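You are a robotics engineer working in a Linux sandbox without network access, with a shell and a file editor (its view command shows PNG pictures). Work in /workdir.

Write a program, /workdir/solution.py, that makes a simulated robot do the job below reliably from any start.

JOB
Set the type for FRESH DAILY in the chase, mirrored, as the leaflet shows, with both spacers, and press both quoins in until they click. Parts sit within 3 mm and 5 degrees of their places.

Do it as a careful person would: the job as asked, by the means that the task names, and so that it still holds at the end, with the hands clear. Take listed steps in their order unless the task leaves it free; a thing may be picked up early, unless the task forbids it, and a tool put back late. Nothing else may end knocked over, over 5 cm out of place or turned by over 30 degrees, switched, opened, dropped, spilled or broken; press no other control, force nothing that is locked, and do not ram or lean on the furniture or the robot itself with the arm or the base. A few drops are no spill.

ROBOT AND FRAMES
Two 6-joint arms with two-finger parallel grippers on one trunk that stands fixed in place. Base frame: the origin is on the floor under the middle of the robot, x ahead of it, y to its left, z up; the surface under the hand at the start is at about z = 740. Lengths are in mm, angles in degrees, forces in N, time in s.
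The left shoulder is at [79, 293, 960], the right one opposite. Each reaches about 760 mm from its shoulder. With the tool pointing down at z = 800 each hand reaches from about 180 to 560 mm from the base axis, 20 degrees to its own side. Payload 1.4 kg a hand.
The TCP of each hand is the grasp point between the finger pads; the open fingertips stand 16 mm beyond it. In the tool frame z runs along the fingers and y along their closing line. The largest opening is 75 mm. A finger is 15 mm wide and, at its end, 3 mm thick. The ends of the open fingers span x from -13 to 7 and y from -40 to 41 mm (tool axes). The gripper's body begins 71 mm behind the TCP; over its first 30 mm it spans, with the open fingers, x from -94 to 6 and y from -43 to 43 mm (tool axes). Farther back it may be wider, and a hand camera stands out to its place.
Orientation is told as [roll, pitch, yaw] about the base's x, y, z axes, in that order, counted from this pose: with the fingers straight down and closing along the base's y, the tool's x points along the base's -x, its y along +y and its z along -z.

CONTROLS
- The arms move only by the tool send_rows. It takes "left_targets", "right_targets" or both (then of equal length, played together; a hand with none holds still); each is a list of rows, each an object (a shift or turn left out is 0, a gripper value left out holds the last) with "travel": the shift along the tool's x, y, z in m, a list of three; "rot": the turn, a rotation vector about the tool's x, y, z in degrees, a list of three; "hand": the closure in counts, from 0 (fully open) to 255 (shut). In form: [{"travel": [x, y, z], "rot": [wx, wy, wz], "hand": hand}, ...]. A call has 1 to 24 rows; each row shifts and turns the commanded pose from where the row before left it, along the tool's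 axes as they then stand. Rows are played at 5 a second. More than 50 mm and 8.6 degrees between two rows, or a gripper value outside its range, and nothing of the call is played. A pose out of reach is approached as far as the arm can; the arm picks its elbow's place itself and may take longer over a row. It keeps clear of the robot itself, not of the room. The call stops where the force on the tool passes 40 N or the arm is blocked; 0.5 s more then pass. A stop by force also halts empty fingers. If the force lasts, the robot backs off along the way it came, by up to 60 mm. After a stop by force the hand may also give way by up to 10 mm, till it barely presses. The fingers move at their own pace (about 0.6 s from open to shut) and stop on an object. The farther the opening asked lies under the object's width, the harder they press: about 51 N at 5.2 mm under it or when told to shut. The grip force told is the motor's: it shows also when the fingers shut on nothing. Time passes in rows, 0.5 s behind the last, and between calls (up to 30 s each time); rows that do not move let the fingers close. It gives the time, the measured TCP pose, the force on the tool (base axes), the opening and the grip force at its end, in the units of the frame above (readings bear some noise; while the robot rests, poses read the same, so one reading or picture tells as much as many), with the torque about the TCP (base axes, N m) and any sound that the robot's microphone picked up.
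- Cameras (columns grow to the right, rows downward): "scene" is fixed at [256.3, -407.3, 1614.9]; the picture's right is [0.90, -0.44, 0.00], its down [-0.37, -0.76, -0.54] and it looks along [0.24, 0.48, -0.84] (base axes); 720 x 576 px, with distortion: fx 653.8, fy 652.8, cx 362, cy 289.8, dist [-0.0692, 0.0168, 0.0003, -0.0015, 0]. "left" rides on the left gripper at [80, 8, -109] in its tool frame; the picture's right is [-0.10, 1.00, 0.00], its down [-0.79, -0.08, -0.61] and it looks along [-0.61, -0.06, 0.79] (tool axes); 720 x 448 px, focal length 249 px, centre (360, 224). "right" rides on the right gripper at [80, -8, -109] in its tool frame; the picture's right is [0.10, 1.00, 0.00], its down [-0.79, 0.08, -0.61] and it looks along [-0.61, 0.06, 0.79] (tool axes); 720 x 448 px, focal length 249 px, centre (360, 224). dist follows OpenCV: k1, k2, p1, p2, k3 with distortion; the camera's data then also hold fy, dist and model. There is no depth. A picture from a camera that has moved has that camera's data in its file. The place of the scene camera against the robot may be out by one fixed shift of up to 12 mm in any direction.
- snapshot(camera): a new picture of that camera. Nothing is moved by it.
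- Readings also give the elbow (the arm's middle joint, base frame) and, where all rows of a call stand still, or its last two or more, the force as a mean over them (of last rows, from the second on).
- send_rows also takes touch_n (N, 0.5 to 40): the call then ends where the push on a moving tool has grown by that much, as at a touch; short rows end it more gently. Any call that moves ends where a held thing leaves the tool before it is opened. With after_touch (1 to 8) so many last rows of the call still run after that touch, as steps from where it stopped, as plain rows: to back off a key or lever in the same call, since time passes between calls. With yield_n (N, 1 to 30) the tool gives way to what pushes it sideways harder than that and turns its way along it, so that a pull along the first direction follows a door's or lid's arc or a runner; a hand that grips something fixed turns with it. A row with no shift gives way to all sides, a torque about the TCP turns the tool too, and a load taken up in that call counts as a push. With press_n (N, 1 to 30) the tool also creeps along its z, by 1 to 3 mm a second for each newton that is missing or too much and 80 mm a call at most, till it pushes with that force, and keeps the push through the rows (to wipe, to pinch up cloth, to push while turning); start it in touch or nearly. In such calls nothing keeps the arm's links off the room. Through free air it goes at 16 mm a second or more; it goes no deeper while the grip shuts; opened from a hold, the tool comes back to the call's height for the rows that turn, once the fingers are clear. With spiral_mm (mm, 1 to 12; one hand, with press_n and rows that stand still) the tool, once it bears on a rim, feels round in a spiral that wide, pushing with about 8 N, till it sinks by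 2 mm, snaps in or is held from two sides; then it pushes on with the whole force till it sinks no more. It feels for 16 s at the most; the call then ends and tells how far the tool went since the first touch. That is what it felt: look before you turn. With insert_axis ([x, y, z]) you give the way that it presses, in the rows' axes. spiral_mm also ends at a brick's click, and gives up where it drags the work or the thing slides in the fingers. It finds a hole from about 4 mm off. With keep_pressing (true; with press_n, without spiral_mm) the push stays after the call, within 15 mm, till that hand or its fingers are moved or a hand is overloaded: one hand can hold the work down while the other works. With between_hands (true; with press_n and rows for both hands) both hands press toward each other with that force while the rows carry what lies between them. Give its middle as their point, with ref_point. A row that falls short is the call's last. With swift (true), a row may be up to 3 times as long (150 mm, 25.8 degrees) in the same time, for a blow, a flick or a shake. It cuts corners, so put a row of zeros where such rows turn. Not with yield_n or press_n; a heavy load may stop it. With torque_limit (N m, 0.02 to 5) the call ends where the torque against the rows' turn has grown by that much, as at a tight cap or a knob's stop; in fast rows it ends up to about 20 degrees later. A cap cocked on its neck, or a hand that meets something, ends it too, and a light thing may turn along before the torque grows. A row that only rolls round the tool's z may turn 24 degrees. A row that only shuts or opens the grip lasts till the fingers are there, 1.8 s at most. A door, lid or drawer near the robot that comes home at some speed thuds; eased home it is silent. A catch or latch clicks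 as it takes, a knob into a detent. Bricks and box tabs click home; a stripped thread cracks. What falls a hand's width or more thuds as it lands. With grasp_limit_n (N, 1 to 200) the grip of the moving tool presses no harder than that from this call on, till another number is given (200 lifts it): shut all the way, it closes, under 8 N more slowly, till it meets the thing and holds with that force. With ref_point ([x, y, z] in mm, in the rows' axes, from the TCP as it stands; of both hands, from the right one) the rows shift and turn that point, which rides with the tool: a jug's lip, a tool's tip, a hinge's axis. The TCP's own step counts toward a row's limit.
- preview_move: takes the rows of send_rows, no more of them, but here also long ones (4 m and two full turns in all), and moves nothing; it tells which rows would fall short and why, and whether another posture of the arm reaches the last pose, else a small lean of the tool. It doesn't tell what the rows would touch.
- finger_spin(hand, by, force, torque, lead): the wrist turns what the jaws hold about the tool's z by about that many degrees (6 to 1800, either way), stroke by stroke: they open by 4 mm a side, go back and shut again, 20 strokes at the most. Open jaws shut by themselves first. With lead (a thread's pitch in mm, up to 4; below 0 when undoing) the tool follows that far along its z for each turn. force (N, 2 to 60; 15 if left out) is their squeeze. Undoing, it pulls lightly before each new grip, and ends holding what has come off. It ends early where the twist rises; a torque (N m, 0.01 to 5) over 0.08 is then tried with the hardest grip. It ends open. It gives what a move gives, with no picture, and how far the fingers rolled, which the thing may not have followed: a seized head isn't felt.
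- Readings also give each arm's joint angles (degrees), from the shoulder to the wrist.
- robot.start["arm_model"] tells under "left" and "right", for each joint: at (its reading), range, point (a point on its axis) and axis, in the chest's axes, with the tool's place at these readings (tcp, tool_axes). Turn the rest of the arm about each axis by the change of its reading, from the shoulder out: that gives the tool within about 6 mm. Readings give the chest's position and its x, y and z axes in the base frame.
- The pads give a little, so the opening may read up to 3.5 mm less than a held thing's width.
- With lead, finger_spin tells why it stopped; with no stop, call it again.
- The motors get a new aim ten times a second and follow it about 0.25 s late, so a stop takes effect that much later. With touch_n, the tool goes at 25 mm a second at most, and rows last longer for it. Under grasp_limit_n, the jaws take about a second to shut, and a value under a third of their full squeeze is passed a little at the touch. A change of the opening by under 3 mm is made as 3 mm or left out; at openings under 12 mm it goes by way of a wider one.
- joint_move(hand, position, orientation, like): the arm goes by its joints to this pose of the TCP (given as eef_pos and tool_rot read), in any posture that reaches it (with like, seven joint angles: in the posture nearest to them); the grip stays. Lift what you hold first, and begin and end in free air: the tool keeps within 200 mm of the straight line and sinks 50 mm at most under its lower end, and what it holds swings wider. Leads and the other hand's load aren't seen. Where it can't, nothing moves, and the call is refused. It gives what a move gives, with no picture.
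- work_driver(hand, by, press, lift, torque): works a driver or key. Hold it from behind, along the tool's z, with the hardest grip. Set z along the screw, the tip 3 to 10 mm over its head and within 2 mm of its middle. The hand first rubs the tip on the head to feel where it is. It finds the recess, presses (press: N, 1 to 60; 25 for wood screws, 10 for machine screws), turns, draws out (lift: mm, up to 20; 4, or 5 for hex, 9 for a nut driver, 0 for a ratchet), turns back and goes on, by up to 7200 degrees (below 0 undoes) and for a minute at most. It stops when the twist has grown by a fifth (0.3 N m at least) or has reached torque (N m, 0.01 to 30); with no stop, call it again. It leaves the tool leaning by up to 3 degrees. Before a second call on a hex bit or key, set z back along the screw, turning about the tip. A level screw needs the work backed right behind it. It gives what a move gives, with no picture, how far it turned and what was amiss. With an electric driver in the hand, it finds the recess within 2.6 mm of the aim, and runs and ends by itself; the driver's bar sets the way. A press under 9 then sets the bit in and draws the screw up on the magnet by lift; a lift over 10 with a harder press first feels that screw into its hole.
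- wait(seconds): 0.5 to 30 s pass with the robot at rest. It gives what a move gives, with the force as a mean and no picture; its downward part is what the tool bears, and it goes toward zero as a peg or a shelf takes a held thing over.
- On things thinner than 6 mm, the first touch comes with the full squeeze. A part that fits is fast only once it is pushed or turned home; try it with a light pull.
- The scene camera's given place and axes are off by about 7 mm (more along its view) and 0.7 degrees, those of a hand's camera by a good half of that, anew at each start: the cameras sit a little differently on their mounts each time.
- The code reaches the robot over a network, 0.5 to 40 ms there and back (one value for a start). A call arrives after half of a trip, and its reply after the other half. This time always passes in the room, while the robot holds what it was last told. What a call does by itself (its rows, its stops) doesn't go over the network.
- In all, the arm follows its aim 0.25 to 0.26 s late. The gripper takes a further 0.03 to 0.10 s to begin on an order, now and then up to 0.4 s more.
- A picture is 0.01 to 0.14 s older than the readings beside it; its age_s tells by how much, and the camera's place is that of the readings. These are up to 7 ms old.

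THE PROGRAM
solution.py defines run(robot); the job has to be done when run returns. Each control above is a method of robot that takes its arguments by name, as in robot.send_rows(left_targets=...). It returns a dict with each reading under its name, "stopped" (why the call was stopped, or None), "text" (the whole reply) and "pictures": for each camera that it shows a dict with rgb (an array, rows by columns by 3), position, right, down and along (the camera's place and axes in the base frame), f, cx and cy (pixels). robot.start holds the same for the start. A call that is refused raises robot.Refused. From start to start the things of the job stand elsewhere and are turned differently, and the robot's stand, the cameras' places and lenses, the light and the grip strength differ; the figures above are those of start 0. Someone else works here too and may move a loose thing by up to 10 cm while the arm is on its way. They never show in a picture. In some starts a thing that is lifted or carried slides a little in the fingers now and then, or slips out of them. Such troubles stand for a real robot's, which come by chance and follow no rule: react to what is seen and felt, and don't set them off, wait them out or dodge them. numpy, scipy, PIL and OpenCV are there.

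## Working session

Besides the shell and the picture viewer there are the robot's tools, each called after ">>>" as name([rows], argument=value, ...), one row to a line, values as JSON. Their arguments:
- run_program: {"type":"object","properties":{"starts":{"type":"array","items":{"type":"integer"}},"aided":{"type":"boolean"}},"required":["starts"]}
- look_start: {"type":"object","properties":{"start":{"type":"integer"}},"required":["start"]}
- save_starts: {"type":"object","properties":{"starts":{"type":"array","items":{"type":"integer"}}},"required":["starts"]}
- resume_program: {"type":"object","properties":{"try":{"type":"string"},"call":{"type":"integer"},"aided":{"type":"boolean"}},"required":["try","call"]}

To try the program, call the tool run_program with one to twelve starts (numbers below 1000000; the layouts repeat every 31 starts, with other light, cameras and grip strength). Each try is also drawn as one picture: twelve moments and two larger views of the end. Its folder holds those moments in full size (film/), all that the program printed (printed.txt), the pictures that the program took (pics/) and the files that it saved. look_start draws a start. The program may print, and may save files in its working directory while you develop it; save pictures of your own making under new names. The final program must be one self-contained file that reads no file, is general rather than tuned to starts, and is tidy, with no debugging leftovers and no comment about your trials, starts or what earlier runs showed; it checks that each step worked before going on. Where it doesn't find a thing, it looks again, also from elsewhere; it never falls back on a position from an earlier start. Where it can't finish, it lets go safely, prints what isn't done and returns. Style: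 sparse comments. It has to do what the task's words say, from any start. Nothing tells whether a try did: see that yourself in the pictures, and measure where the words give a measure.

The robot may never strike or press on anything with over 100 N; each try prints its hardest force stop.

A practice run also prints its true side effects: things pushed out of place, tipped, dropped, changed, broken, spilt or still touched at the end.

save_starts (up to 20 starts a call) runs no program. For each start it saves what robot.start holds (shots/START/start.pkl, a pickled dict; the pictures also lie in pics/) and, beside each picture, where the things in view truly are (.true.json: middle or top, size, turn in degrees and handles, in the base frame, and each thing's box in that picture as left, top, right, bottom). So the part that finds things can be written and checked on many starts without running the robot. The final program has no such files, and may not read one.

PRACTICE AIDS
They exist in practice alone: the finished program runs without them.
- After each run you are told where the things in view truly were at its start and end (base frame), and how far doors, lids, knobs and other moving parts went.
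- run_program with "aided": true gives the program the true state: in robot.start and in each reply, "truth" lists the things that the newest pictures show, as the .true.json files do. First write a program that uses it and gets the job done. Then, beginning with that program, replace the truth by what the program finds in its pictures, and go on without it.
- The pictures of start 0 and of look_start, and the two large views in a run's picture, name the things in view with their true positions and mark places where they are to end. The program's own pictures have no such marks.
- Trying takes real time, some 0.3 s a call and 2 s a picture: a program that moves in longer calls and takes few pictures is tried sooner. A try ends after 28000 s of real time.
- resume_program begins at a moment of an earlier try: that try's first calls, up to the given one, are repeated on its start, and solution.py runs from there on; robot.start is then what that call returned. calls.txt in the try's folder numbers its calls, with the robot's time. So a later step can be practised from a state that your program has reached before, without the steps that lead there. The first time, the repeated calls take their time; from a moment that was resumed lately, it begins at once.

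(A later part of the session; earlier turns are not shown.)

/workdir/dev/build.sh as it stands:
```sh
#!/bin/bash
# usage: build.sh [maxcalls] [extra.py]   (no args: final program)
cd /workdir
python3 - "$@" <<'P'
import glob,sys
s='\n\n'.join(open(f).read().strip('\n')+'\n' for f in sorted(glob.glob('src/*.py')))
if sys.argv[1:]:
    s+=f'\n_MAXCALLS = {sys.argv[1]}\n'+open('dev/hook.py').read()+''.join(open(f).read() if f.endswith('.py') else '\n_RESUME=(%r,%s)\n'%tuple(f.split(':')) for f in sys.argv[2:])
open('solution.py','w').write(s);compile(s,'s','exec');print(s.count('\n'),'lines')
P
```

>>> run_program(starts=[212,213,214,215,216,217,218,219,220,221,222,223])

```text
start 212: the program ran to its end; ended at 1276 s after 1187 calls; force stops 0; side effects: none; picture: runs/037_start212/film.png
truly, at the start (base frame, mm): letter f block middle [416.0, -130.0, 754.0], turned -65.0 degrees; letter r block middle [681.0, 172.0, 754.0], turned -57.0 degrees; letter e block middle [530.0, -166.0, 754.0], turned -133.0 degrees; letter s block middle [560.0, 98.0, 754.0], turned 82.0 degrees; letter h block middle [680.0, -53.0, 754.0], turned 135.0 degrees; letter d block middle [454.0, 92.0, 754.0], turned -56.0 degrees; letter a block middle [397.0, 94.0, 754.0], turned 0.0 degrees; letter i block middle [527.0, -225.0, 754.0], turned 51.0 degrees; letter l block middle [539.0, 175.0, 754.0], turned -91.0 degrees; letter y block middle [693.0, 89.0, 754.0], turned -41.0 degrees; long spacer middle [435.0, -25.0, 746.0], turned -112.0 degrees; short spacer middle [505.0, -8.0, 746.0], turned -5.0 degrees; spring quoin middle [468.0, 149.0, 749.0], turned 121.0 degrees; spring quoin middle [469.0, -171.0, 749.0], turned -11.0 degrees; letter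 t block middle [470.0, 207.0, 754.0], turned -96.0 degrees; letter p block middle [395.0, -198.0, 754.0], turned -90.0 degrees
truly, at the end (base frame, mm): letter f block middle [618.0, -63.0, 762.0], turned -90.0 degrees; letter r block middle [618.0, -39.0, 762.0], turned -90.0 degrees; letter e block middle [618.0, -14.0, 762.0], turned -90.0 degrees; letter s block middle [618.0, 10.0, 762.0], turned 90.0 degrees; letter h block middle [618.0, 36.0, 762.0], turned 90.0 degrees; letter d block middle [563.0, -60.0, 762.0], turned -91.0 degrees; letter a block middle [564.0, -32.0, 762.0], turned -90.0 degrees; letter i block middle [563.0, -9.0, 762.0], turned 90.0 degrees; letter l block middle [563.0, 10.0, 762.0], turned -90.0 degrees; letter y block middle [562.0, 36.0, 762.0], turned -90.0 degrees; long spacer middle [591.0, -8.0, 754.0], turned -90.0 degrees; short spacer middle [590.0, -81.0, 754.0], turned -90.0 degrees; spring quoin middle [567.0, -98.0, 760.0], turned 90.0 degrees; spring quoin middle [613.0, -98.0, 760.0], turned -90.0 degrees; letter p block middle [395.0, -198.0, 754.0], turned -90.0 degrees; letter t block middle [470.0, 207.0, 754.0], turned -96.0 degrees
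Trying again: stopped in row 24 (right hand): the held thing left the tool; the commanded pose is now the measured one

start 213: the program ran to its end; ended at 923 s after 842 calls; force stops 0; side effects: none; picture: runs/037_start213/film.png
truly, at the start (base frame, mm): letter f block middle [308.0, 7.0, 754.0], turned 177.0 degrees; letter r block middle [330.0, 81.0, 754.0], turned -114.0 degrees; letter e block middle [435.0, -294.0, 754.0], turned -91.0 degrees; letter s block middle [499.0, 225.0, 754.0], turned -101.0 degrees; letter h block middle [564.0, 225.0, 754.0], turned 12.0 degrees; letter d block middle [616.0, -143.0, 754.0], turned -119.0 degrees; letter a block middle [534.0, 156.0, 754.0], turned -12.0 degrees; letter i block middle [483.0, -156.0, 754.0], turned -97.0 degrees; letter l block middle [357.0, 205.0, 754.0], turned -159.0 degrees; letter y block middle [339.0, 297.0, 754.0], turned 29.0 degrees; long spacer middle [423.0, 17.0, 746.0], turned 114.0 degrees; short spacer middle [327.0, -86.0, 746.0], turned 3.0 degrees; spring quoin middle [455.0, -92.0, 749.0], turned -67.0 degrees; spring quoin middle [624.0, -247.0, 749.0], turned -92.0 degrees; letter t block middle [420.0, 207.0, 754.0], turned -96.0 degrees; letter p block middle [345.0, -198.0, 754.0], turned -90.0 degrees
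truly, at the end (base frame, mm): letter f block middle [568.0, -63.0, 762.0], turned -90.0 degrees; letter r block middle [568.0, -39.0, 762.0], turned -90.0 degrees; letter e block middle [568.0, -14.0, 762.0], turned -90.0 degrees; letter s block middle [568.0, 10.0, 762.0], turned -90.0 degrees; letter h block middle [568.0, 37.0, 762.0], turned 90.0 degrees; letter d block middle [513.0, -61.0, 762.0], turned -90.0 degrees; letter a block middle [513.0, -33.0, 762.0], turned -90.0 degrees; letter i block middle [512.0, -10.0, 762.0], turned -90.0 degrees; letter l block middle [513.0, 8.0, 762.0], turned -90.0 degrees; letter y block middle [513.0, 36.0, 762.0], turned -91.0 degrees; long spacer middle [541.0, -9.0, 754.0], turned 90.0 degrees; short spacer middle [540.0, -81.0, 754.0], turned -90.0 degrees; spring quoin middle [563.0, -98.0, 760.0], turned 90.0 degrees; spring quoin middle [517.0, -98.0, 760.0], turned -90.0 degrees; letter p block middle [345.0, -198.0, 754.0], turned -90.0 degrees; letter t block middle [420.0, 207.0, 754.0], turned -96.0 degrees

start 214: the program ran to its end; ended at 1093 s after 1025 calls; force stops 0; side effects: none; picture: runs/037_start214/film.png
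truly, at the start (base frame, mm): letter f block middle [294.0, -160.0, 754.0], turned 4.0 degrees; letter r block middle [267.0, 171.0, 754.0], turned -167.0 degrees; letter e block middle [291.0, -313.0, 754.0], turned -47.0 degrees; letter s block middle [262.0, 51.0, 754.0], turned -15.0 degrees; letter h block middle [229.0, 259.0, 754.0], turned -67.0 degrees; letter d block middle [605.0, 165.0, 754.0], turned 16.0 degrees; letter a block middle [338.0, 51.0, 754.0], turned 17.0 degrees; letter i block middle [389.0, -330.0, 754.0], turned -96.0 degrees; letter l block middle [234.0, 114.0, 754.0], turned 13.0 degrees; letter y block middle [473.0, 117.0, 754.0], turned 40.0 degrees; long spacer middle [261.0, -94.0, 746.0], turned 19.0 degrees; short spacer middle [508.0, 196.0, 746.0], turned -74.0 degrees; spring quoin middle [537.0, -259.0, 749.0], turned 155.0 degrees; spring quoin middle [351.0, -163.0, 749.0], turned -114.0 degrees; letter t block middle [320.0, 157.0, 754.0], turned -96.0 degrees; letter p block middle [245.0, -248.0, 754.0], turned -90.0 degrees
truly, at the end (base frame, mm): letter f block middle [468.0, -113.0, 762.0], turned -90.0 degrees; letter r block middle [468.0, -89.0, 762.0], turned -90.0 degrees; letter e block middle [468.0, -64.0, 762.0], turned -90.0 degrees; letter s block middle [468.0, -40.0, 762.0], turned -90.0 degrees; letter h block middle [468.0, -13.0, 762.0], turned -90.0 degrees; letter d block middle [413.0, -110.0, 762.0], turned -90.0 degrees; letter a block middle [413.0, -82.0, 762.0], turned -90.0 degrees; letter i block middle [414.0, -60.0, 762.0], turned 90.0 degrees; letter l block middle [412.0, -41.0, 762.0], turned -90.0 degrees; letter y block middle [412.0, -14.0, 762.0], turned -91.0 degrees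; long spacer middle [441.0, -58.0, 754.0], turned 90.0 degrees; short spacer middle [440.0, -131.0, 754.0], turned -90.0 degrees; spring quoin middle [463.0, -148.0, 760.0], turned -90.0 degrees; spring quoin middle [417.0, -148.0, 760.0], turned -90.0 degrees; letter p block middle [245.0, -248.0, 754.0], turned -90.0 degrees; green work t-shirt middle [485.0, 553.0, 781.0], its own corners (two of the hem, then the upper outer ends) [[349.0, 597.0, 742.0], [485.0, 571.0, 741.0], [399.0, 476.0, 743.0], [415.0, 631.0, 741.0]], the middle of its top edge [624.0, 544.0, 749.0], 13% lying open

start 215: the program ran to its end; ended at 1083 s after 1010 calls; force stops 0; side effects: none; picture: runs/037_start215/film.png
truly, at the start (base frame, mm): letter f block middle [518.0, -232.0, 754.0], turned 30.0 degrees; letter r block middle [684.0, -1.0, 754.0], turned -6.0 degrees; letter e block middle [446.0, -237.0, 754.0], turned -146.0 degrees; letter s block middle [383.0, 163.0, 754.0], turned -130.0 degrees; letter h block middle [471.0, -98.0, 754.0], turned -92.0 degrees; letter d block middle [403.0, 22.0, 754.0], turned -104.0 degrees; letter a block middle [577.0, 163.0, 754.0], turned -166.0 degrees; letter i block middle [669.0, -199.0, 754.0], turned -18.0 degrees; letter l block middle [575.0, 246.0, 754.0], turned 117.0 degrees; letter y block middle [645.0, 129.0, 754.0], turned 95.0 degrees; long spacer middle [506.0, 27.0, 746.0], turned -154.0 degrees; short spacer middle [482.0, -343.0, 746.0], turned 50.0 degrees; spring quoin middle [364.0, -175.0, 749.0], turned 86.0 degrees; spring quoin middle [359.0, -364.0, 749.0], turned -157.0 degrees; letter p block middle [395.0, -298.0, 754.0], turned -90.0 degrees; letter t block middle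 [470.0, 107.0, 754.0], turned -96.0 degrees
truly, at the end (base frame, mm): letter f block middle [618.0, -163.0, 762.0], turned -90.0 degrees; letter r block middle [618.0, -139.0, 762.0], turned -90.0 degrees; letter e block middle [618.0, -114.0, 762.0], turned -90.0 degrees; letter s block middle [618.0, -90.0, 762.0], turned 90.0 degrees; letter h block middle [618.0, -63.0, 762.0], turned -90.0 degrees; letter d block middle [562.0, -160.0, 762.0], turned -90.0 degrees; letter a block middle [563.0, -132.0, 762.0], turned -90.0 degrees; letter i block middle [562.0, -110.0, 762.0], turned 90.0 degrees; letter l block middle [563.0, -91.0, 762.0], turned -90.0 degrees; letter y block middle [562.0, -65.0, 762.0], turned -90.0 degrees; long spacer middle [591.0, -108.0, 754.0], turned -90.0 degrees; short spacer middle [590.0, -181.0, 754.0], turned 90.0 degrees; spring quoin middle [613.0, -198.0, 760.0], turned 90.0 degrees; spring quoin middle [567.0, -198.0, 760.0], turned 90.0 degrees; letter p block middle [395.0, -298.0, 754.0], turned -90.0 degrees; green work t-shirt middle [635.0, 503.0, 781.0], its own corners (two of the hem, then the upper outer ends) [[499.0, 547.0, 742.0], [635.0, 521.0, 741.0], [549.0, 426.0, 743.0], [565.0, 581.0, 741.0]], the middle of its top edge [774.0, 494.0, 749.0], 13% lying open

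start 216: the program ran to its end; ended at 789 s after 735 calls; force stops 0; side effects: none; picture: runs/037_start216/film.png
truly, at the start (base frame, mm): letter f block middle [362.0, -185.0, 754.0], turned -14.0 degrees; letter r block middle [351.0, -39.0, 754.0], turned -141.0 degrees; letter e block middle [332.0, -375.0, 754.0], turned 122.0 degrees; letter s block middle [297.0, 35.0, 754.0], turned 128.0 degrees; letter h block middle [436.0, 180.0, 754.0], turned 113.0 degrees; letter d block middle [241.0, 214.0, 754.0], turned 172.0 degrees; letter a block middle [234.0, 12.0, 754.0], turned -45.0 degrees; letter i block middle [271.0, -363.0, 754.0], turned -112.0 degrees; letter l block middle [398.0, -271.0, 754.0], turned -160.0 degrees; letter y block middle [367.0, 214.0, 754.0], turned 164.0 degrees; long spacer middle [270.0, -149.0, 746.0], turned -92.0 degrees; short spacer middle [461.0, 62.0, 746.0], turned 1.0 degrees; spring quoin middle [558.0, -237.0, 749.0], turned -129.0 degrees; spring quoin middle [526.0, -166.0, 749.0], turned 119.0 degrees; letter t block middle [320.0, 107.0, 754.0], turned -96.0 degrees; letter p block middle [245.0, -298.0, 754.0], turned -90.0 degrees
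truly, at the end (base frame, mm): letter f block middle [468.0, -164.0, 762.0], turned -90.0 degrees; letter r block middle [468.0, -140.0, 762.0], turned -90.0 degrees; letter e block middle [468.0, -115.0, 762.0], turned -90.0 degrees; letter s block middle [468.0, -91.0, 762.0], turned 89.0 degrees; letter h block middle [468.0, -64.0, 762.0], turned 90.0 degrees; letter d block middle [413.0, -161.0, 762.0], turned -90.0 degrees; letter a block middle [412.0, -133.0, 762.0], turned -90.0 degrees; letter i block middle [412.0, -111.0, 762.0], turned -90.0 degrees; letter l block middle [413.0, -92.0, 762.0], turned -90.0 degrees; letter y block middle [412.0, -64.0, 762.0], turned -89.0 degrees; long spacer middle [441.0, -108.0, 754.0], turned -90.0 degrees; short spacer middle [439.0, -182.0, 754.0], turned -90.0 degrees; spring quoin middle [417.0, -198.0, 760.0], turned -90.0 degrees; spring quoin middle [463.0, -198.0, 760.0], turned -90.0 degrees; letter p block middle [245.0, -298.0, 754.0], turned -90.0 degrees; green work t-shirt middle [485.0, 503.0, 781.0], its own corners (two of the hem, then the upper outer ends) [[349.0, 547.0, 742.0], [485.0, 521.0, 741.0], [399.0, 426.0, 743.0], [415.0, 581.0, 741.0]], the middle of its top edge [624.0, 494.0, 749.0], 13% lying open

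start 217: the program ran to its end; ended at 1030 s after 976 calls; force stops 0; side effects: none; picture: runs/037_start217/film.png
truly, at the start (base frame, mm): letter f block middle [613.0, -208.0, 754.0], turned 80.0 degrees; letter r block middle [339.0, 213.0, 754.0], turned -100.0 degrees; letter e block middle [622.0, -49.0, 754.0], turned 31.0 degrees; letter s block middle [632.0, 64.0, 754.0], turned 12.0 degrees; letter h block middle [553.0, 279.0, 754.0], turned 42.0 degrees; letter d block middle [382.0, 155.0, 754.0], turned -64.0 degrees; letter a block middle [453.0, 155.0, 754.0], turned 8.0 degrees; letter i block middle [350.0, -134.0, 754.0], turned 93.0 degrees; letter l block middle [606.0, 129.0, 754.0], turned -124.0 degrees; letter y block middle [341.0, 334.0, 754.0], turned 171.0 degrees; long spacer middle [450.0, -179.0, 746.0], turned -41.0 degrees; short spacer middle [497.0, 215.0, 746.0], turned -176.0 degrees; spring quoin middle [478.0, 86.0, 749.0], turned -72.0 degrees; spring quoin middle [367.0, -82.0, 749.0], turned 69.0 degrees; letter t block middle [420.0, 207.0, 754.0], turned -96.0 degrees; letter p block middle [345.0, -198.0, 754.0], turned -90.0 degrees
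truly, at the end (base frame, mm): letter f block middle [568.0, -63.0, 762.0], turned -90.0 degrees; letter r block middle [568.0, -39.0, 762.0], turned -90.0 degrees; letter e block middle [568.0, -14.0, 762.0], turned -90.0 degrees; letter s block middle [568.0, 10.0, 762.0], turned -90.0 degrees; letter h block middle [568.0, 37.0, 762.0], turned 90.0 degrees; letter d block middle [512.0, -61.0, 762.0], turned -90.0 degrees; letter a block middle [512.0, -32.0, 762.0], turned -90.0 degrees; letter i block middle [513.0, -10.0, 762.0], turned 90.0 degrees; letter l block middle [513.0, 9.0, 762.0], turned -90.0 degrees; letter y block middle [512.0, 35.0, 762.0], turned -90.0 degrees; long spacer middle [541.0, -8.0, 754.0], turned -90.0 degrees; short spacer middle [540.0, -81.0, 754.0], turned 90.0 degrees; spring quoin middle [517.0, -98.0, 760.0], turned 90.0 degrees; spring quoin middle [563.0, -98.0, 760.0], turned -90.0 degrees; letter p block middle [345.0, -198.0, 754.0], turned -90.0 degrees; letter t block middle [420.0, 207.0, 754.0], turned -96.0 degrees

start 218: the program ran to its end; ended at 1060 s after 967 calls; force stops 0; side effects: none; picture: runs/037_start218/film.png
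truly, at the start (base frame, mm): letter f block middle [454.0, -251.0, 754.0], turned -113.0 degrees; letter r block middle [433.0, 247.0, 754.0], turned -179.0 degrees; letter e block middle [514.0, -252.0, 754.0], turned -137.0 degrees; letter s block middle [374.0, -200.0, 754.0], turned 8.0 degrees; letter h block middle [508.0, -136.0, 754.0], turned -159.0 degrees; letter d block middle [577.0, 21.0, 754.0], turned -12.0 degrees; letter a block middle [382.0, 20.0, 754.0], turned 165.0 degrees; letter i block middle [591.0, -283.0, 754.0], turned 96.0 degrees; letter l block middle [539.0, 192.0, 754.0], turned 157.0 degrees; letter y block middle [528.0, 256.0, 754.0], turned -40.0 degrees; long spacer middle [435.0, -357.0, 746.0], turned -18.0 degrees; short spacer middle [414.0, 144.0, 746.0], turned -174.0 degrees; spring quoin middle [453.0, -78.0, 749.0], turned -70.0 degrees; spring quoin middle [549.0, -339.0, 749.0], turned -100.0 degrees; letter p block middle [395.0, -298.0, 754.0], turned -90.0 degrees; green work t-shirt middle [635.0, 503.0, 781.0], its own corners (two of the hem, then the upper outer ends) [[499.0, 547.0, 742.0], [635.0, 521.0, 741.0], [549.0, 426.0, 743.0], [565.0, 581.0, 741.0]], the middle of its top edge [774.0, 494.0, 749.0], 13% lying open
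truly, at the end (base frame, mm): letter f block middle [618.0, -163.0, 762.0], turned -90.0 degrees; letter r block middle [618.0, -139.0, 762.0], turned -90.0 degrees; letter e block middle [618.0, -114.0, 762.0], turned -90.0 degrees; letter s block middle [618.0, -90.0, 762.0], turned -90.0 degrees; letter h block middle [618.0, -64.0, 762.0], turned -90.0 degrees; letter d block middle [564.0, -160.0, 762.0], turned -90.0 degrees; letter a block middle [564.0, -132.0, 762.0], turned -90.0 degrees; letter i block middle [562.0, -110.0, 762.0], turned 90.0 degrees; letter l block middle [563.0, -91.0, 762.0], turned -90.0 degrees; letter y block middle [563.0, -65.0, 762.0], turned -90.0 degrees; long spacer middle [591.0, -108.0, 754.0], turned -90.0 degrees; short spacer middle [590.0, -181.0, 754.0], turned 90.0 degrees; spring quoin middle [613.0, -198.0, 760.0], turned 90.0 degrees; spring quoin middle [567.0, -198.0, 760.0], turned -90.0 degrees; letter p block middle [395.0, -298.0, 754.0], turned -90.0 degrees; green work t-shirt middle [635.0, 503.0, 781.0], its own corners (two of the hem, then the upper outer ends) [[499.0, 547.0, 742.0], [635.0, 521.0, 741.0], [549.0, 426.0, 743.0], [565.0, 581.0, 741.0]], the middle of its top edge [774.0, 494.0, 749.0], 13% lying open

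start 219: the program ran to its end; ended at 1213 s after 1145 calls; force stops 3, the hardest at 40 N; side effects: none; picture: runs/037_start219/film.png
truly, at the start (base frame, mm): letter f block middle [474.0, -149.0, 754.0], turned 57.0 degrees; letter r block middle [591.0, 364.0, 754.0], turned -93.0 degrees; letter e block middle [440.0, 14.0, 754.0], turned 149.0 degrees; letter s block middle [410.0, 241.0, 754.0], turned 108.0 degrees; letter h block middle [373.0, -32.0, 754.0], turned -137.0 degrees; letter d block middle [338.0, 323.0, 754.0], turned -86.0 degrees; letter a block middle [663.0, 276.0, 754.0], turned 97.0 degrees; letter i block middle [314.0, 2.0, 754.0], turned 58.0 degrees; letter l block middle [353.0, 245.0, 754.0], turned -103.0 degrees; letter y block middle [640.0, 213.0, 754.0], turned -11.0 degrees; long spacer middle [595.0, -56.0, 746.0], turned 29.0 degrees; short spacer middle [364.0, 89.0, 746.0], turned 20.0 degrees; spring quoin middle [443.0, 174.0, 749.0], turned 66.0 degrees; spring quoin middle [414.0, -109.0, 749.0], turned 130.0 degrees; letter t block middle [420.0, 307.0, 754.0], turned -96.0 degrees; letter p block middle [345.0, -98.0, 754.0], turned -90.0 degrees
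truly, at the end (base frame, mm): letter f block middle [568.0, 37.0, 762.0], turned -90.0 degrees; letter r block middle [568.0, 61.0, 762.0], turned -90.0 degrees; letter e block middle [568.0, 86.0, 762.0], turned -90.0 degrees; letter s block middle [568.0, 110.0, 762.0], turned -90.0 degrees; letter h block middle [568.0, 136.0, 762.0], turned 90.0 degrees; letter d block middle [514.0, 40.0, 762.0], turned -90.0 degrees; letter a block middle [513.0, 69.0, 762.0], turned -90.0 degrees; letter i block middle [512.0, 91.0, 762.0], turned 90.0 degrees; letter l block middle [512.0, 110.0, 762.0], turned -90.0 degrees; letter y block middle [512.0, 136.0, 762.0], turned -90.0 degrees; long spacer middle [541.0, 92.0, 754.0], turned 90.0 degrees; short spacer middle [539.0, 19.0, 754.0], turned 90.0 degrees; spring quoin middle [563.0, 2.0, 760.0], turned 90.0 degrees; spring quoin middle [517.0, 2.0, 760.0], turned -90.0 degrees; letter t block middle [420.0, 307.0, 754.0], turned -96.0 degrees; letter p block middle [345.0, -98.0, 754.0], turned -90.0 degrees
Trying again: the picture does not show what it should
Trying again: stopped in row 2 (left hand): the force on the tool passed its limit at 40 N (the readings are from after the stop); the commanded pose is now the measured one
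Trying again: stopped in row 8 (left hand): the arm was blocked; the commanded pose is now the measured one
Trying again: stopped in row 4 (left hand): the force on the tool passed its limit at 40 N (the readings are from after the stop); the commanded pose is now the measured one
Trying again: stopped in row 3 (left hand): the force on the tool passed its limit at 40 N (the readings are from after the stop); the commanded pose is now the measured one

start 220: the program ran to its end; ended at 1106 s after 1038 calls; force stops 0; side effects: none; picture: runs/037_start220/film.png
truly, at the start (base frame, mm): letter f block middle [601.0, -206.0, 754.0], turned 85.0 degrees; letter r block middle [582.0, 275.0, 754.0], turned -88.0 degrees; letter e block middle [489.0, -245.0, 754.0], turned 123.0 degrees; letter s block middle [396.0, 43.0, 754.0], turned -80.0 degrees; letter h block middle [404.0, 120.0, 754.0], turned 132.0 degrees; letter d block middle [354.0, 308.0, 754.0], turned -113.0 degrees; letter a block middle [685.0, 243.0, 754.0], turned -154.0 degrees; letter i block middle [549.0, -270.0, 754.0], turned 141.0 degrees; letter l block middle [460.0, -15.0, 754.0], turned -72.0 degrees; letter y block middle [597.0, 200.0, 754.0], turned 66.0 degrees; long spacer middle [416.0, -147.0, 746.0], turned -178.0 degrees; short spacer middle [408.0, -42.0, 746.0], turned -171.0 degrees; spring quoin middle [496.0, -70.0, 749.0], turned 2.0 degrees; spring quoin middle [521.0, -144.0, 749.0], turned 75.0 degrees; letter t block middle [470.0, 207.0, 754.0], turned -96.0 degrees; letter p block middle [395.0, -198.0, 754.0], turned -90.0 degrees
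truly, at the end (base frame, mm): letter f block middle [618.0, -63.0, 762.0], turned -90.0 degrees; letter r block middle [618.0, -39.0, 762.0], turned -90.0 degrees; letter e block middle [618.0, -14.0, 762.0], turned -90.0 degrees; letter s block middle [618.0, 10.0, 762.0], turned -90.0 degrees; letter h block middle [618.0, 37.0, 762.0], turned 90.0 degrees; letter d block middle [564.0, -60.0, 762.0], turned -90.0 degrees; letter a block middle [564.0, -32.0, 762.0], turned -90.0 degrees; letter i block middle [564.0, -10.0, 762.0], turned 90.0 degrees; letter l block middle [564.0, 9.0, 762.0], turned -90.0 degrees; letter y block middle [562.0, 35.0, 762.0], turned -90.0 degrees; long spacer middle [591.0, -8.0, 754.0], turned -90.0 degrees; short spacer middle [591.0, -81.0, 754.0], turned 90.0 degrees; spring quoin middle [613.0, -98.0, 760.0], turned 90.0 degrees; spring quoin middle [567.0, -98.0, 760.0], turned 89.0 degrees; letter p block middle [395.0, -198.0, 754.0], turned -90.0 degrees; letter t block middle [470.0, 207.0, 754.0], turned -96.0 degrees

start 221: the program ran to its end; ended at 3188 s after 2934 calls; force stops 0; side effects: none; picture: runs/037_start221/film.png
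truly, at the start (base frame, mm): letter f block middle [436.0, -143.0, 754.0], turned 110.0 degrees; letter r block middle [552.0, 176.0, 754.0], turned 39.0 degrees; letter e block middle [361.0, -201.0, 754.0], turned -38.0 degrees; letter s block middle [523.0, 258.0, 754.0], turned 107.0 degrees; letter h block middle [273.0, 339.0, 754.0], turned 110.0 degrees; letter d block middle [566.0, 324.0, 754.0], turned 177.0 degrees; letter a block middle [444.0, 204.0, 754.0], turned -116.0 degrees; letter i block middle [275.0, -7.0, 754.0], turned 111.0 degrees; letter l block middle [402.0, 357.0, 754.0], turned 72.0 degrees; letter y block middle [439.0, 264.0, 754.0], turned 66.0 degrees; long spacer middle [364.0, 33.0, 746.0], turned -90.0 degrees; short spacer middle [292.0, 144.0, 746.0], turned -39.0 degrees; spring quoin middle [563.0, -134.0, 749.0], turned -56.0 degrees; spring quoin middle [549.0, -222.0, 749.0], turned -131.0 degrees; letter t block middle [370.0, 257.0, 754.0], turned -96.0 degrees; letter p block middle [295.0, -148.0, 754.0], turned -90.0 degrees
truly, at the end (base frame, mm): letter f block middle [518.0, -14.0, 762.0], turned -90.0 degrees; letter r block middle [518.0, 10.0, 762.0], turned -90.0 degrees; letter e block middle [518.0, 35.0, 762.0], turned -90.0 degrees; letter s block middle [518.0, 59.0, 762.0], turned -90.0 degrees; letter h block middle [517.0, 86.0, 762.0], turned 90.0 degrees; letter d block middle [544.0, 378.0, 754.0], turned 179.0 degrees; letter a block middle [444.0, 204.0, 754.0], turned -116.0 degrees; letter i block middle [275.0, -7.0, 754.0], turned 111.0 degrees; letter l block middle [402.0, 357.0, 754.0], turned 72.0 degrees; letter y block middle [439.0, 264.0, 754.0], turned 66.0 degrees;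 long spacer middle [329.0, 144.0, 746.0], turned -29.0 degrees; short spacer middle [489.0, -32.0, 754.0], turned -90.0 degrees; spring quoin middle [563.0, -134.0, 749.0], turned -56.0 degrees; spring quoin middle [549.0, -222.0, 749.0], turned -131.0 degrees; letter t block middle [370.0, 257.0, 754.0], turned -96.0 degrees; letter p block middle [295.0, -148.0, 754.0], turned -90.0 degrees
Not done: long spacer is not set
Not done: D is not set
Not done: A is not set
Not done: I is not set
Not done: L is not set
Not done: Y is not set
Not done: quoin is not set
Not done: quoin is not set
Not done: the quoins have not both clicked

start 222: the program ran to its end; ended at 831 s after 753 calls; force stops 0; side effects: none; picture: runs/037_start222/film.png
truly, at the start (base frame, mm): letter f block middle [461.0, -138.0, 754.0], turned -50.0 degrees; letter r block middle [422.0, 343.0, 754.0], turned 64.0 degrees; letter e block middle [324.0, -32.0, 754.0], turned -10.0 degrees; letter s block middle [327.0, 188.0, 754.0], turned -106.0 degrees; letter h block middle [493.0, 326.0, 754.0], turned 128.0 degrees; letter d block middle [395.0, 138.0, 754.0], turned 15.0 degrees; letter a block middle [583.0, 246.0, 754.0], turned -98.0 degrees; letter i block middle [338.0, -264.0, 754.0], turned -91.0 degrees; letter l block middle [454.0, -77.0, 754.0], turned -33.0 degrees; letter y block middle [535.0, 140.0, 754.0], turned -90.0 degrees; long spacer middle [392.0, -95.0, 746.0], turned -90.0 degrees; short spacer middle [414.0, 57.0, 746.0], turned -116.0 degrees; spring quoin middle [421.0, -244.0, 749.0], turned -157.0 degrees; spring quoin middle [589.0, -214.0, 749.0], turned 22.0 degrees; letter t block middle [420.0, 207.0, 754.0], turned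 -96.0 degrees; letter p block middle [345.0, -198.0, 754.0], turned -90.0 degrees
truly, at the end (base frame, mm): letter f block middle [568.0, -63.0, 762.0], turned -90.0 degrees; letter r block middle [568.0, -39.0, 762.0], turned -90.0 degrees; letter e block middle [568.0, -14.0, 762.0], turned -90.0 degrees; letter s block middle [568.0, 10.0, 762.0], turned -90.0 degrees; letter h block middle [568.0, 37.0, 762.0], turned 90.0 degrees; letter d block middle [513.0, -60.0, 762.0], turned -90.0 degrees; letter a block middle [513.0, -32.0, 762.0], turned -90.0 degrees; letter i block middle [513.0, -10.0, 762.0], turned -90.0 degrees; letter l block middle [514.0, 9.0, 762.0], turned -90.0 degrees; letter y block middle [512.0, 35.0, 762.0], turned -91.0 degrees; long spacer middle [541.0, -8.0, 754.0], turned 90.0 degrees; short spacer middle [541.0, -81.0, 754.0], turned -90.0 degrees; spring quoin middle [563.0, -98.0, 760.0], turned 90.0 degrees; spring quoin middle [517.0, -98.0, 760.0], turned -91.0 degrees; letter p block middle [345.0, -198.0, 754.0], turned -90.0 degrees; letter t block middle [420.0, 207.0, 754.0], turned -96.0 degrees

start 223: the program ran to its end; ended at 1400 s after 1328 calls; force stops 0; side effects: none; picture: runs/037_start223/film.png
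truly, at the start (base frame, mm): letter f block middle [460.0, -339.0, 754.0], turned -38.0 degrees; letter r block middle [353.0, 228.0, 754.0], turned -142.0 degrees; letter e block middle [603.0, -310.0, 754.0], turned 35.0 degrees; letter s block middle [408.0, 85.0, 754.0], turned 6.0 degrees; letter h block middle [467.0, 72.0, 754.0], turned -72.0 degrees; letter d block middle [408.0, 171.0, 754.0], turned 167.0 degrees; letter a block middle [645.0, 49.0, 754.0], turned -53.0 degrees; letter i block middle [645.0, -206.0, 754.0], turned 96.0 degrees; letter l block middle [431.0, 244.0, 754.0], turned -120.0 degrees; letter y block middle [573.0, 191.0, 754.0], turned 54.0 degrees; long spacer middle [447.0, -127.0, 746.0], turned -83.0 degrees; short spacer middle [503.0, -62.0, 746.0], turned 0.0 degrees; spring quoin middle [536.0, 37.0, 749.0], turned 4.0 degrees; spring quoin middle [379.0, -135.0, 749.0], turned 79.0 degrees; letter t block middle [470.0, 157.0, 754.0], turned -96.0 degrees; letter p block middle [395.0, -248.0, 754.0], turned -90.0 degrees
truly, at the end (base frame, mm): letter f block middle [618.0, -113.0, 762.0], turned -90.0 degrees; letter r block middle [618.0, -89.0, 762.0], turned -90.0 degrees; letter e block middle [618.0, -64.0, 762.0], turned -90.0 degrees; letter s block middle [618.0, -40.0, 762.0], turned -90.0 degrees; letter h block middle [618.0, -13.0, 762.0], turned -90.0 degrees; letter d block middle [563.0, -110.0, 762.0], turned -90.0 degrees; letter a block middle [562.0, -82.0, 762.0], turned -90.0 degrees; letter i block middle [563.0, -59.0, 762.0], turned -90.0 degrees; letter l block middle [562.0, -41.0, 762.0], turned -90.0 degrees; letter y block middle [563.0, -14.0, 762.0], turned -90.0 degrees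; long spacer middle [591.0, -58.0, 754.0], turned 90.0 degrees; short spacer middle [590.0, -131.0, 754.0], turned -90.0 degrees; spring quoin middle [613.0, -148.0, 760.0], turned 90.0 degrees; spring quoin middle [567.0, -148.0, 760.0], turned 91.0 degrees; letter p block middle [395.0, -248.0, 754.0], turned -90.0 degrees; letter t block middle [470.0, 157.0, 754.0], turned -96.0 degrees
Trying again: I would not go in
Trying again: I would not go in
Trying again: the fingers did not get round Y
```

View /workdir/runs/037_start221/film.png

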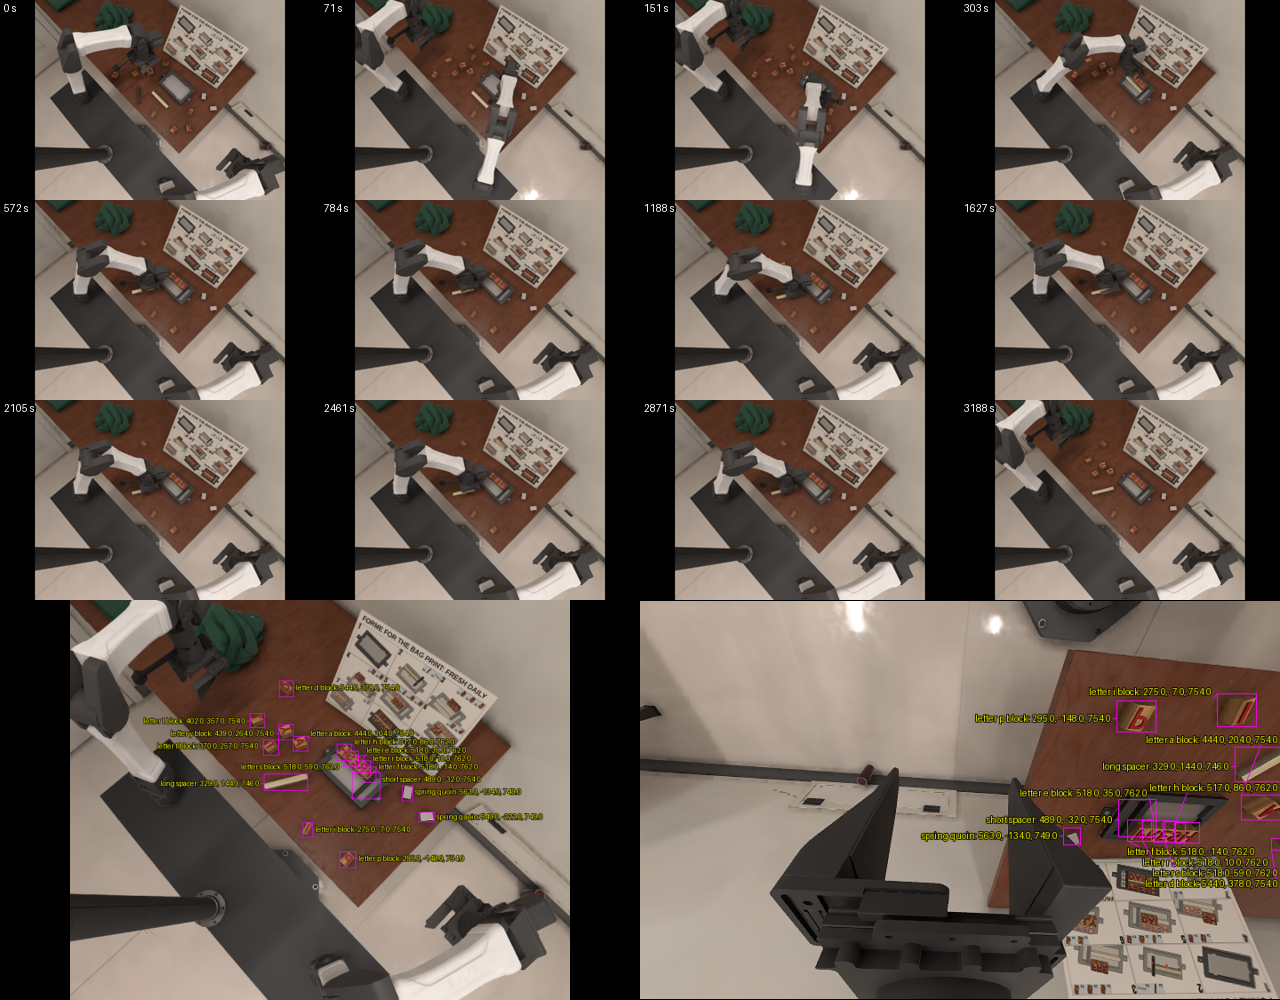

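```bash
cd /workdir && ls runs/037_start221/pics | grep -c png; ls runs/037_start221; bash dev/build.sh 1400
```

```text
940
calls.txt
film
film.png
pics
printed.txt
solution.py
2243 lines
```

>>> run_program(starts=[221,219], aided=true)

```text
start 221: the program ran to its end; ended at 806 s after 759 calls; force stops 0; side effects: none; picture: runs/038_start221/film.png
truly, at the start (base frame, mm): letter f block middle [436.0, -143.0, 754.0], turned 110.0 degrees; letter r block middle [552.0, 176.0, 754.0], turned 39.0 degrees; letter e block middle [361.0, -201.0, 754.0], turned -38.0 degrees; letter s block middle [523.0, 258.0, 754.0], turned 107.0 degrees; letter h block middle [273.0, 339.0, 754.0], turned 110.0 degrees; letter d block middle [566.0, 324.0, 754.0], turned 177.0 degrees; letter a block middle [444.0, 204.0, 754.0], turned -116.0 degrees; letter i block middle [275.0, -7.0, 754.0], turned 111.0 degrees; letter l block middle [402.0, 357.0, 754.0], turned 72.0 degrees; letter y block middle [439.0, 264.0, 754.0], turned 66.0 degrees; long spacer middle [364.0, 33.0, 746.0], turned -90.0 degrees; short spacer middle [292.0, 144.0, 746.0], turned -39.0 degrees; spring quoin middle [563.0, -134.0, 749.0], turned -56.0 degrees; spring quoin middle [549.0, -222.0, 749.0], turned -131.0 degrees; letter t block middle [370.0, 257.0, 754.0], turned -96.0 degrees; letter p block middle [295.0, -148.0, 754.0], turned -90.0 degrees
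truly, at the end (base frame, mm): letter f block middle [518.0, -13.0, 762.0], turned -90.0 degrees; letter r block middle [518.0, 11.0, 762.0], turned -90.0 degrees; letter e block middle [518.0, 36.0, 762.0], turned -90.0 degrees; letter s block middle [518.0, 60.0, 762.0], turned -90.0 degrees; letter h block middle [518.0, 86.0, 762.0], turned 90.0 degrees; letter d block middle [463.0, -10.0, 762.0], turned -90.0 degrees; letter a block middle [463.0, 18.0, 762.0], turned -90.0 degrees; letter i block middle [463.0, 41.0, 762.0], turned 90.0 degrees; letter l block middle [463.0, 60.0, 762.0], turned -90.0 degrees; letter y block middle [462.0, 86.0, 762.0], turned -90.0 degrees; long spacer middle [491.0, 42.0, 754.0], turned -90.0 degrees; short spacer middle [491.0, -31.0, 754.0], turned -90.0 degrees; spring quoin middle [513.0, -48.0, 760.0], turned -89.0 degrees; spring quoin middle [467.0, -48.0, 760.0], turned -90.0 degrees; letter t block middle [370.0, 257.0, 754.0], turned -96.0 degrees; letter p block middle [295.0, -148.0, 754.0], turned -90.0 degrees
cpu 65

start 219: the program ran to its end; ended at 1124 s after 1006 calls; force stops 0; side effects: none; picture: runs/038_start219/film.png
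truly, at the start (base frame, mm): letter f block middle [474.0, -149.0, 754.0], turned 57.0 degrees; letter r block middle [591.0, 364.0, 754.0], turned -93.0 degrees; letter e block middle [440.0, 14.0, 754.0], turned 149.0 degrees; letter s block middle [410.0, 241.0, 754.0], turned 108.0 degrees; letter h block middle [373.0, -32.0, 754.0], turned -137.0 degrees; letter d block middle [338.0, 323.0, 754.0], turned -86.0 degrees; letter a block middle [663.0, 276.0, 754.0], turned 97.0 degrees; letter i block middle [314.0, 2.0, 754.0], turned 58.0 degrees; letter l block middle [353.0, 245.0, 754.0], turned -103.0 degrees; letter y block middle [640.0, 213.0, 754.0], turned -11.0 degrees; long spacer middle [595.0, -56.0, 746.0], turned 29.0 degrees; short spacer middle [364.0, 89.0, 746.0], turned 20.0 degrees; spring quoin middle [443.0, 174.0, 749.0], turned 66.0 degrees; spring quoin middle [414.0, -109.0, 749.0], turned 130.0 degrees; letter t block middle [420.0, 307.0, 754.0], turned -96.0 degrees; letter p block middle [345.0, -98.0, 754.0], turned -90.0 degrees
truly, at the end (base frame, mm): letter f block middle [568.0, 37.0, 762.0], turned -90.0 degrees; letter r block middle [568.0, 61.0, 762.0], turned -90.0 degrees; letter e block middle [568.0, 86.0, 762.0], turned -90.0 degrees; letter s block middle [568.0, 110.0, 762.0], turned -90.0 degrees; letter h block middle [568.0, 136.0, 762.0], turned 90.0 degrees; letter d block middle [513.0, 39.0, 762.0], turned -90.0 degrees; letter a block middle [512.0, 68.0, 762.0], turned -90.0 degrees; letter i block middle [514.0, 90.0, 762.0], turned 90.0 degrees; letter l block middle [512.0, 109.0, 762.0], turned -90.0 degrees; letter y block middle [513.0, 135.0, 762.0], turned -91.0 degrees; long spacer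 middle [541.0, 91.0, 754.0], turned 90.0 degrees; short spacer middle [540.0, 19.0, 754.0], turned 90.0 degrees; spring quoin middle [563.0, 2.0, 760.0], turned 91.0 degrees; spring quoin middle [517.0, 2.0, 760.0], turned -90.0 degrees; letter t block middle [420.0, 307.0, 754.0], turned -96.0 degrees; letter p block middle [345.0, -98.0, 754.0], turned -90.0 degrees
Trying again: the fingers did not get round quoin
cpu 89
```

```bash
cd /workdir && bash dev/build.sh && cat > dev/sheet.py <<'P'
import sys,glob,os,cv2,numpy as np
run,a,b,step=sys.argv[1],*map(int,sys.argv[2:5]); cols=int(sys.argv[5]) if sys.argv[5:] else 5
fs=sorted(glob.glob(f'runs/{run}/pics/*.png'),key=lambda f:int(os.path.basename(f).split('_')[0]))
fs=[f for f in fs if a<=int(os.path.basename(f).split('_')[0])<=b][::step]
w=1500//cols; ims=[]
for f in fs:
    im=cv2.imread(f)[:300,120:600]; im=cv2.resize(im,(w,w*300//480),interpolation=cv2.INTER_AREA); im=np.clip(im*1.3,0,255).astype(np.uint8)
    cv2.putText(im,os.path.basename(f)[:-4],(3,14),0,.45,(0,255,255),1); ims.append(im)
while len(ims)%cols: ims.append(ims[0]*0)
cv2.imwrite('dev/a.png',np.vstack([np.hstack(ims[i:i+cols]) for i in range(0,len(ims),cols)])); print(len(fs))
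P
python3 dev/sheet.py 037_start221 270 560 3
```

```text
2152 lines
32
```

View /workdir/dev/a.png

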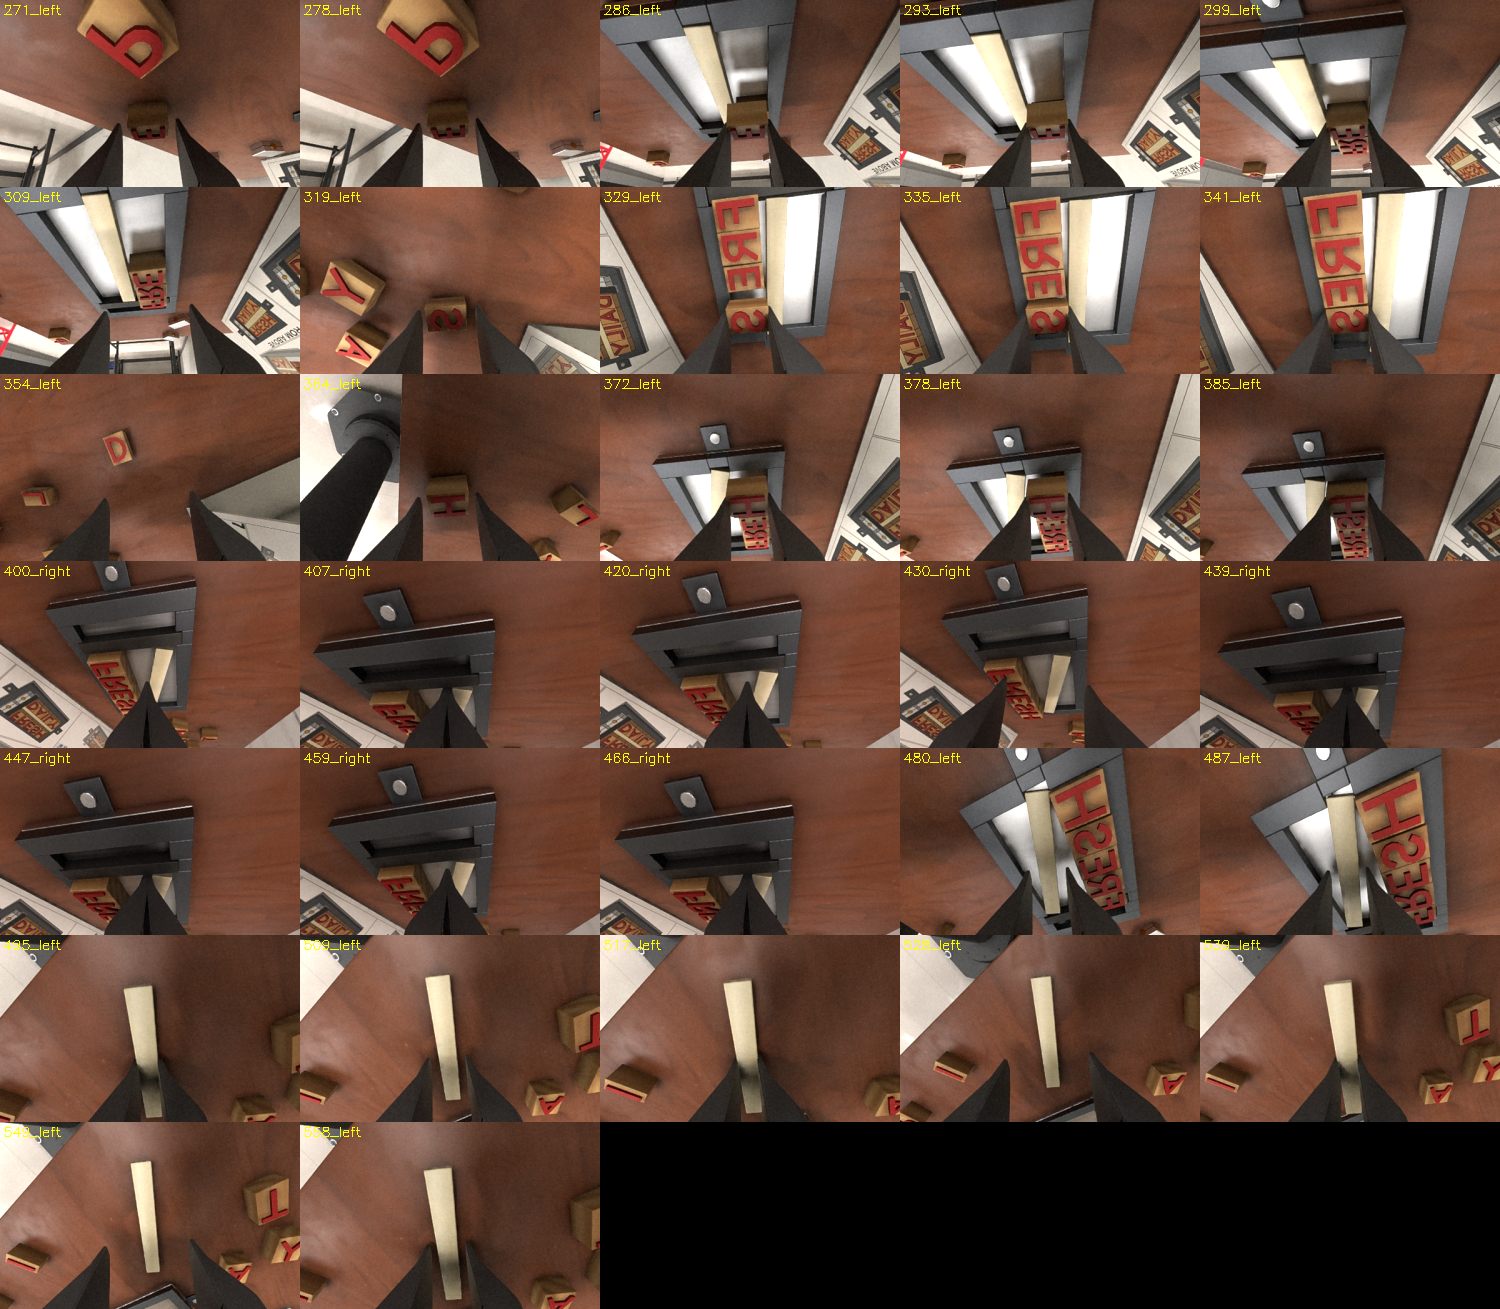

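```bash
cd /workdir && cat runs/037_start219/printed.txt | cut -c1-100; awk '{print $4,$5,$6,$7}' runs/037_start219/calls.txt | sort | uniq -c; python3 - <<'P'
L=[l.split() for l in open('runs/037_start219/calls.txt')]
# stretches with many send_rows in a row and no snapshot
run=[]
for l in L:
    if l[3]=='send_rows': run.append(l)
    else:
        if len(run)>=7: print(run[0][0],run[0][1],len(run),[r[1] for r in run])
        run=[]
P
python3 dev/sheet.py 037_start219 30 1213 9 7
```

```text
Trying again: the picture does not show what it should
Trying again: stopped in row 2 (left hand): the force on the tool passed its limit at 40 N (the read
Trying again: stopped in row 8 (left hand): the arm was blocked; the commanded pose is now the measu
Trying again: stopped in row 4 (left hand): the force on the tool passed its limit at 40 N (the read
Trying again: stopped in row 3 (left hand): the force on the tool passed its limit at 40 N (the read
     40 joint_move   
    706 send_rows   
    399 snapshot   
1000 1053.7 9 ['1053.7', '1055.0', '1057.8', '1059.1', '1059.8', '1060.8', '1062.9', '1063.6', '1064.8']
1132 1193.8 9 ['1193.8', '1195.0', '1197.7', '1198.9', '1199.7', '1200.6', '1202.7', '1203.5', '1204.6']
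44
```

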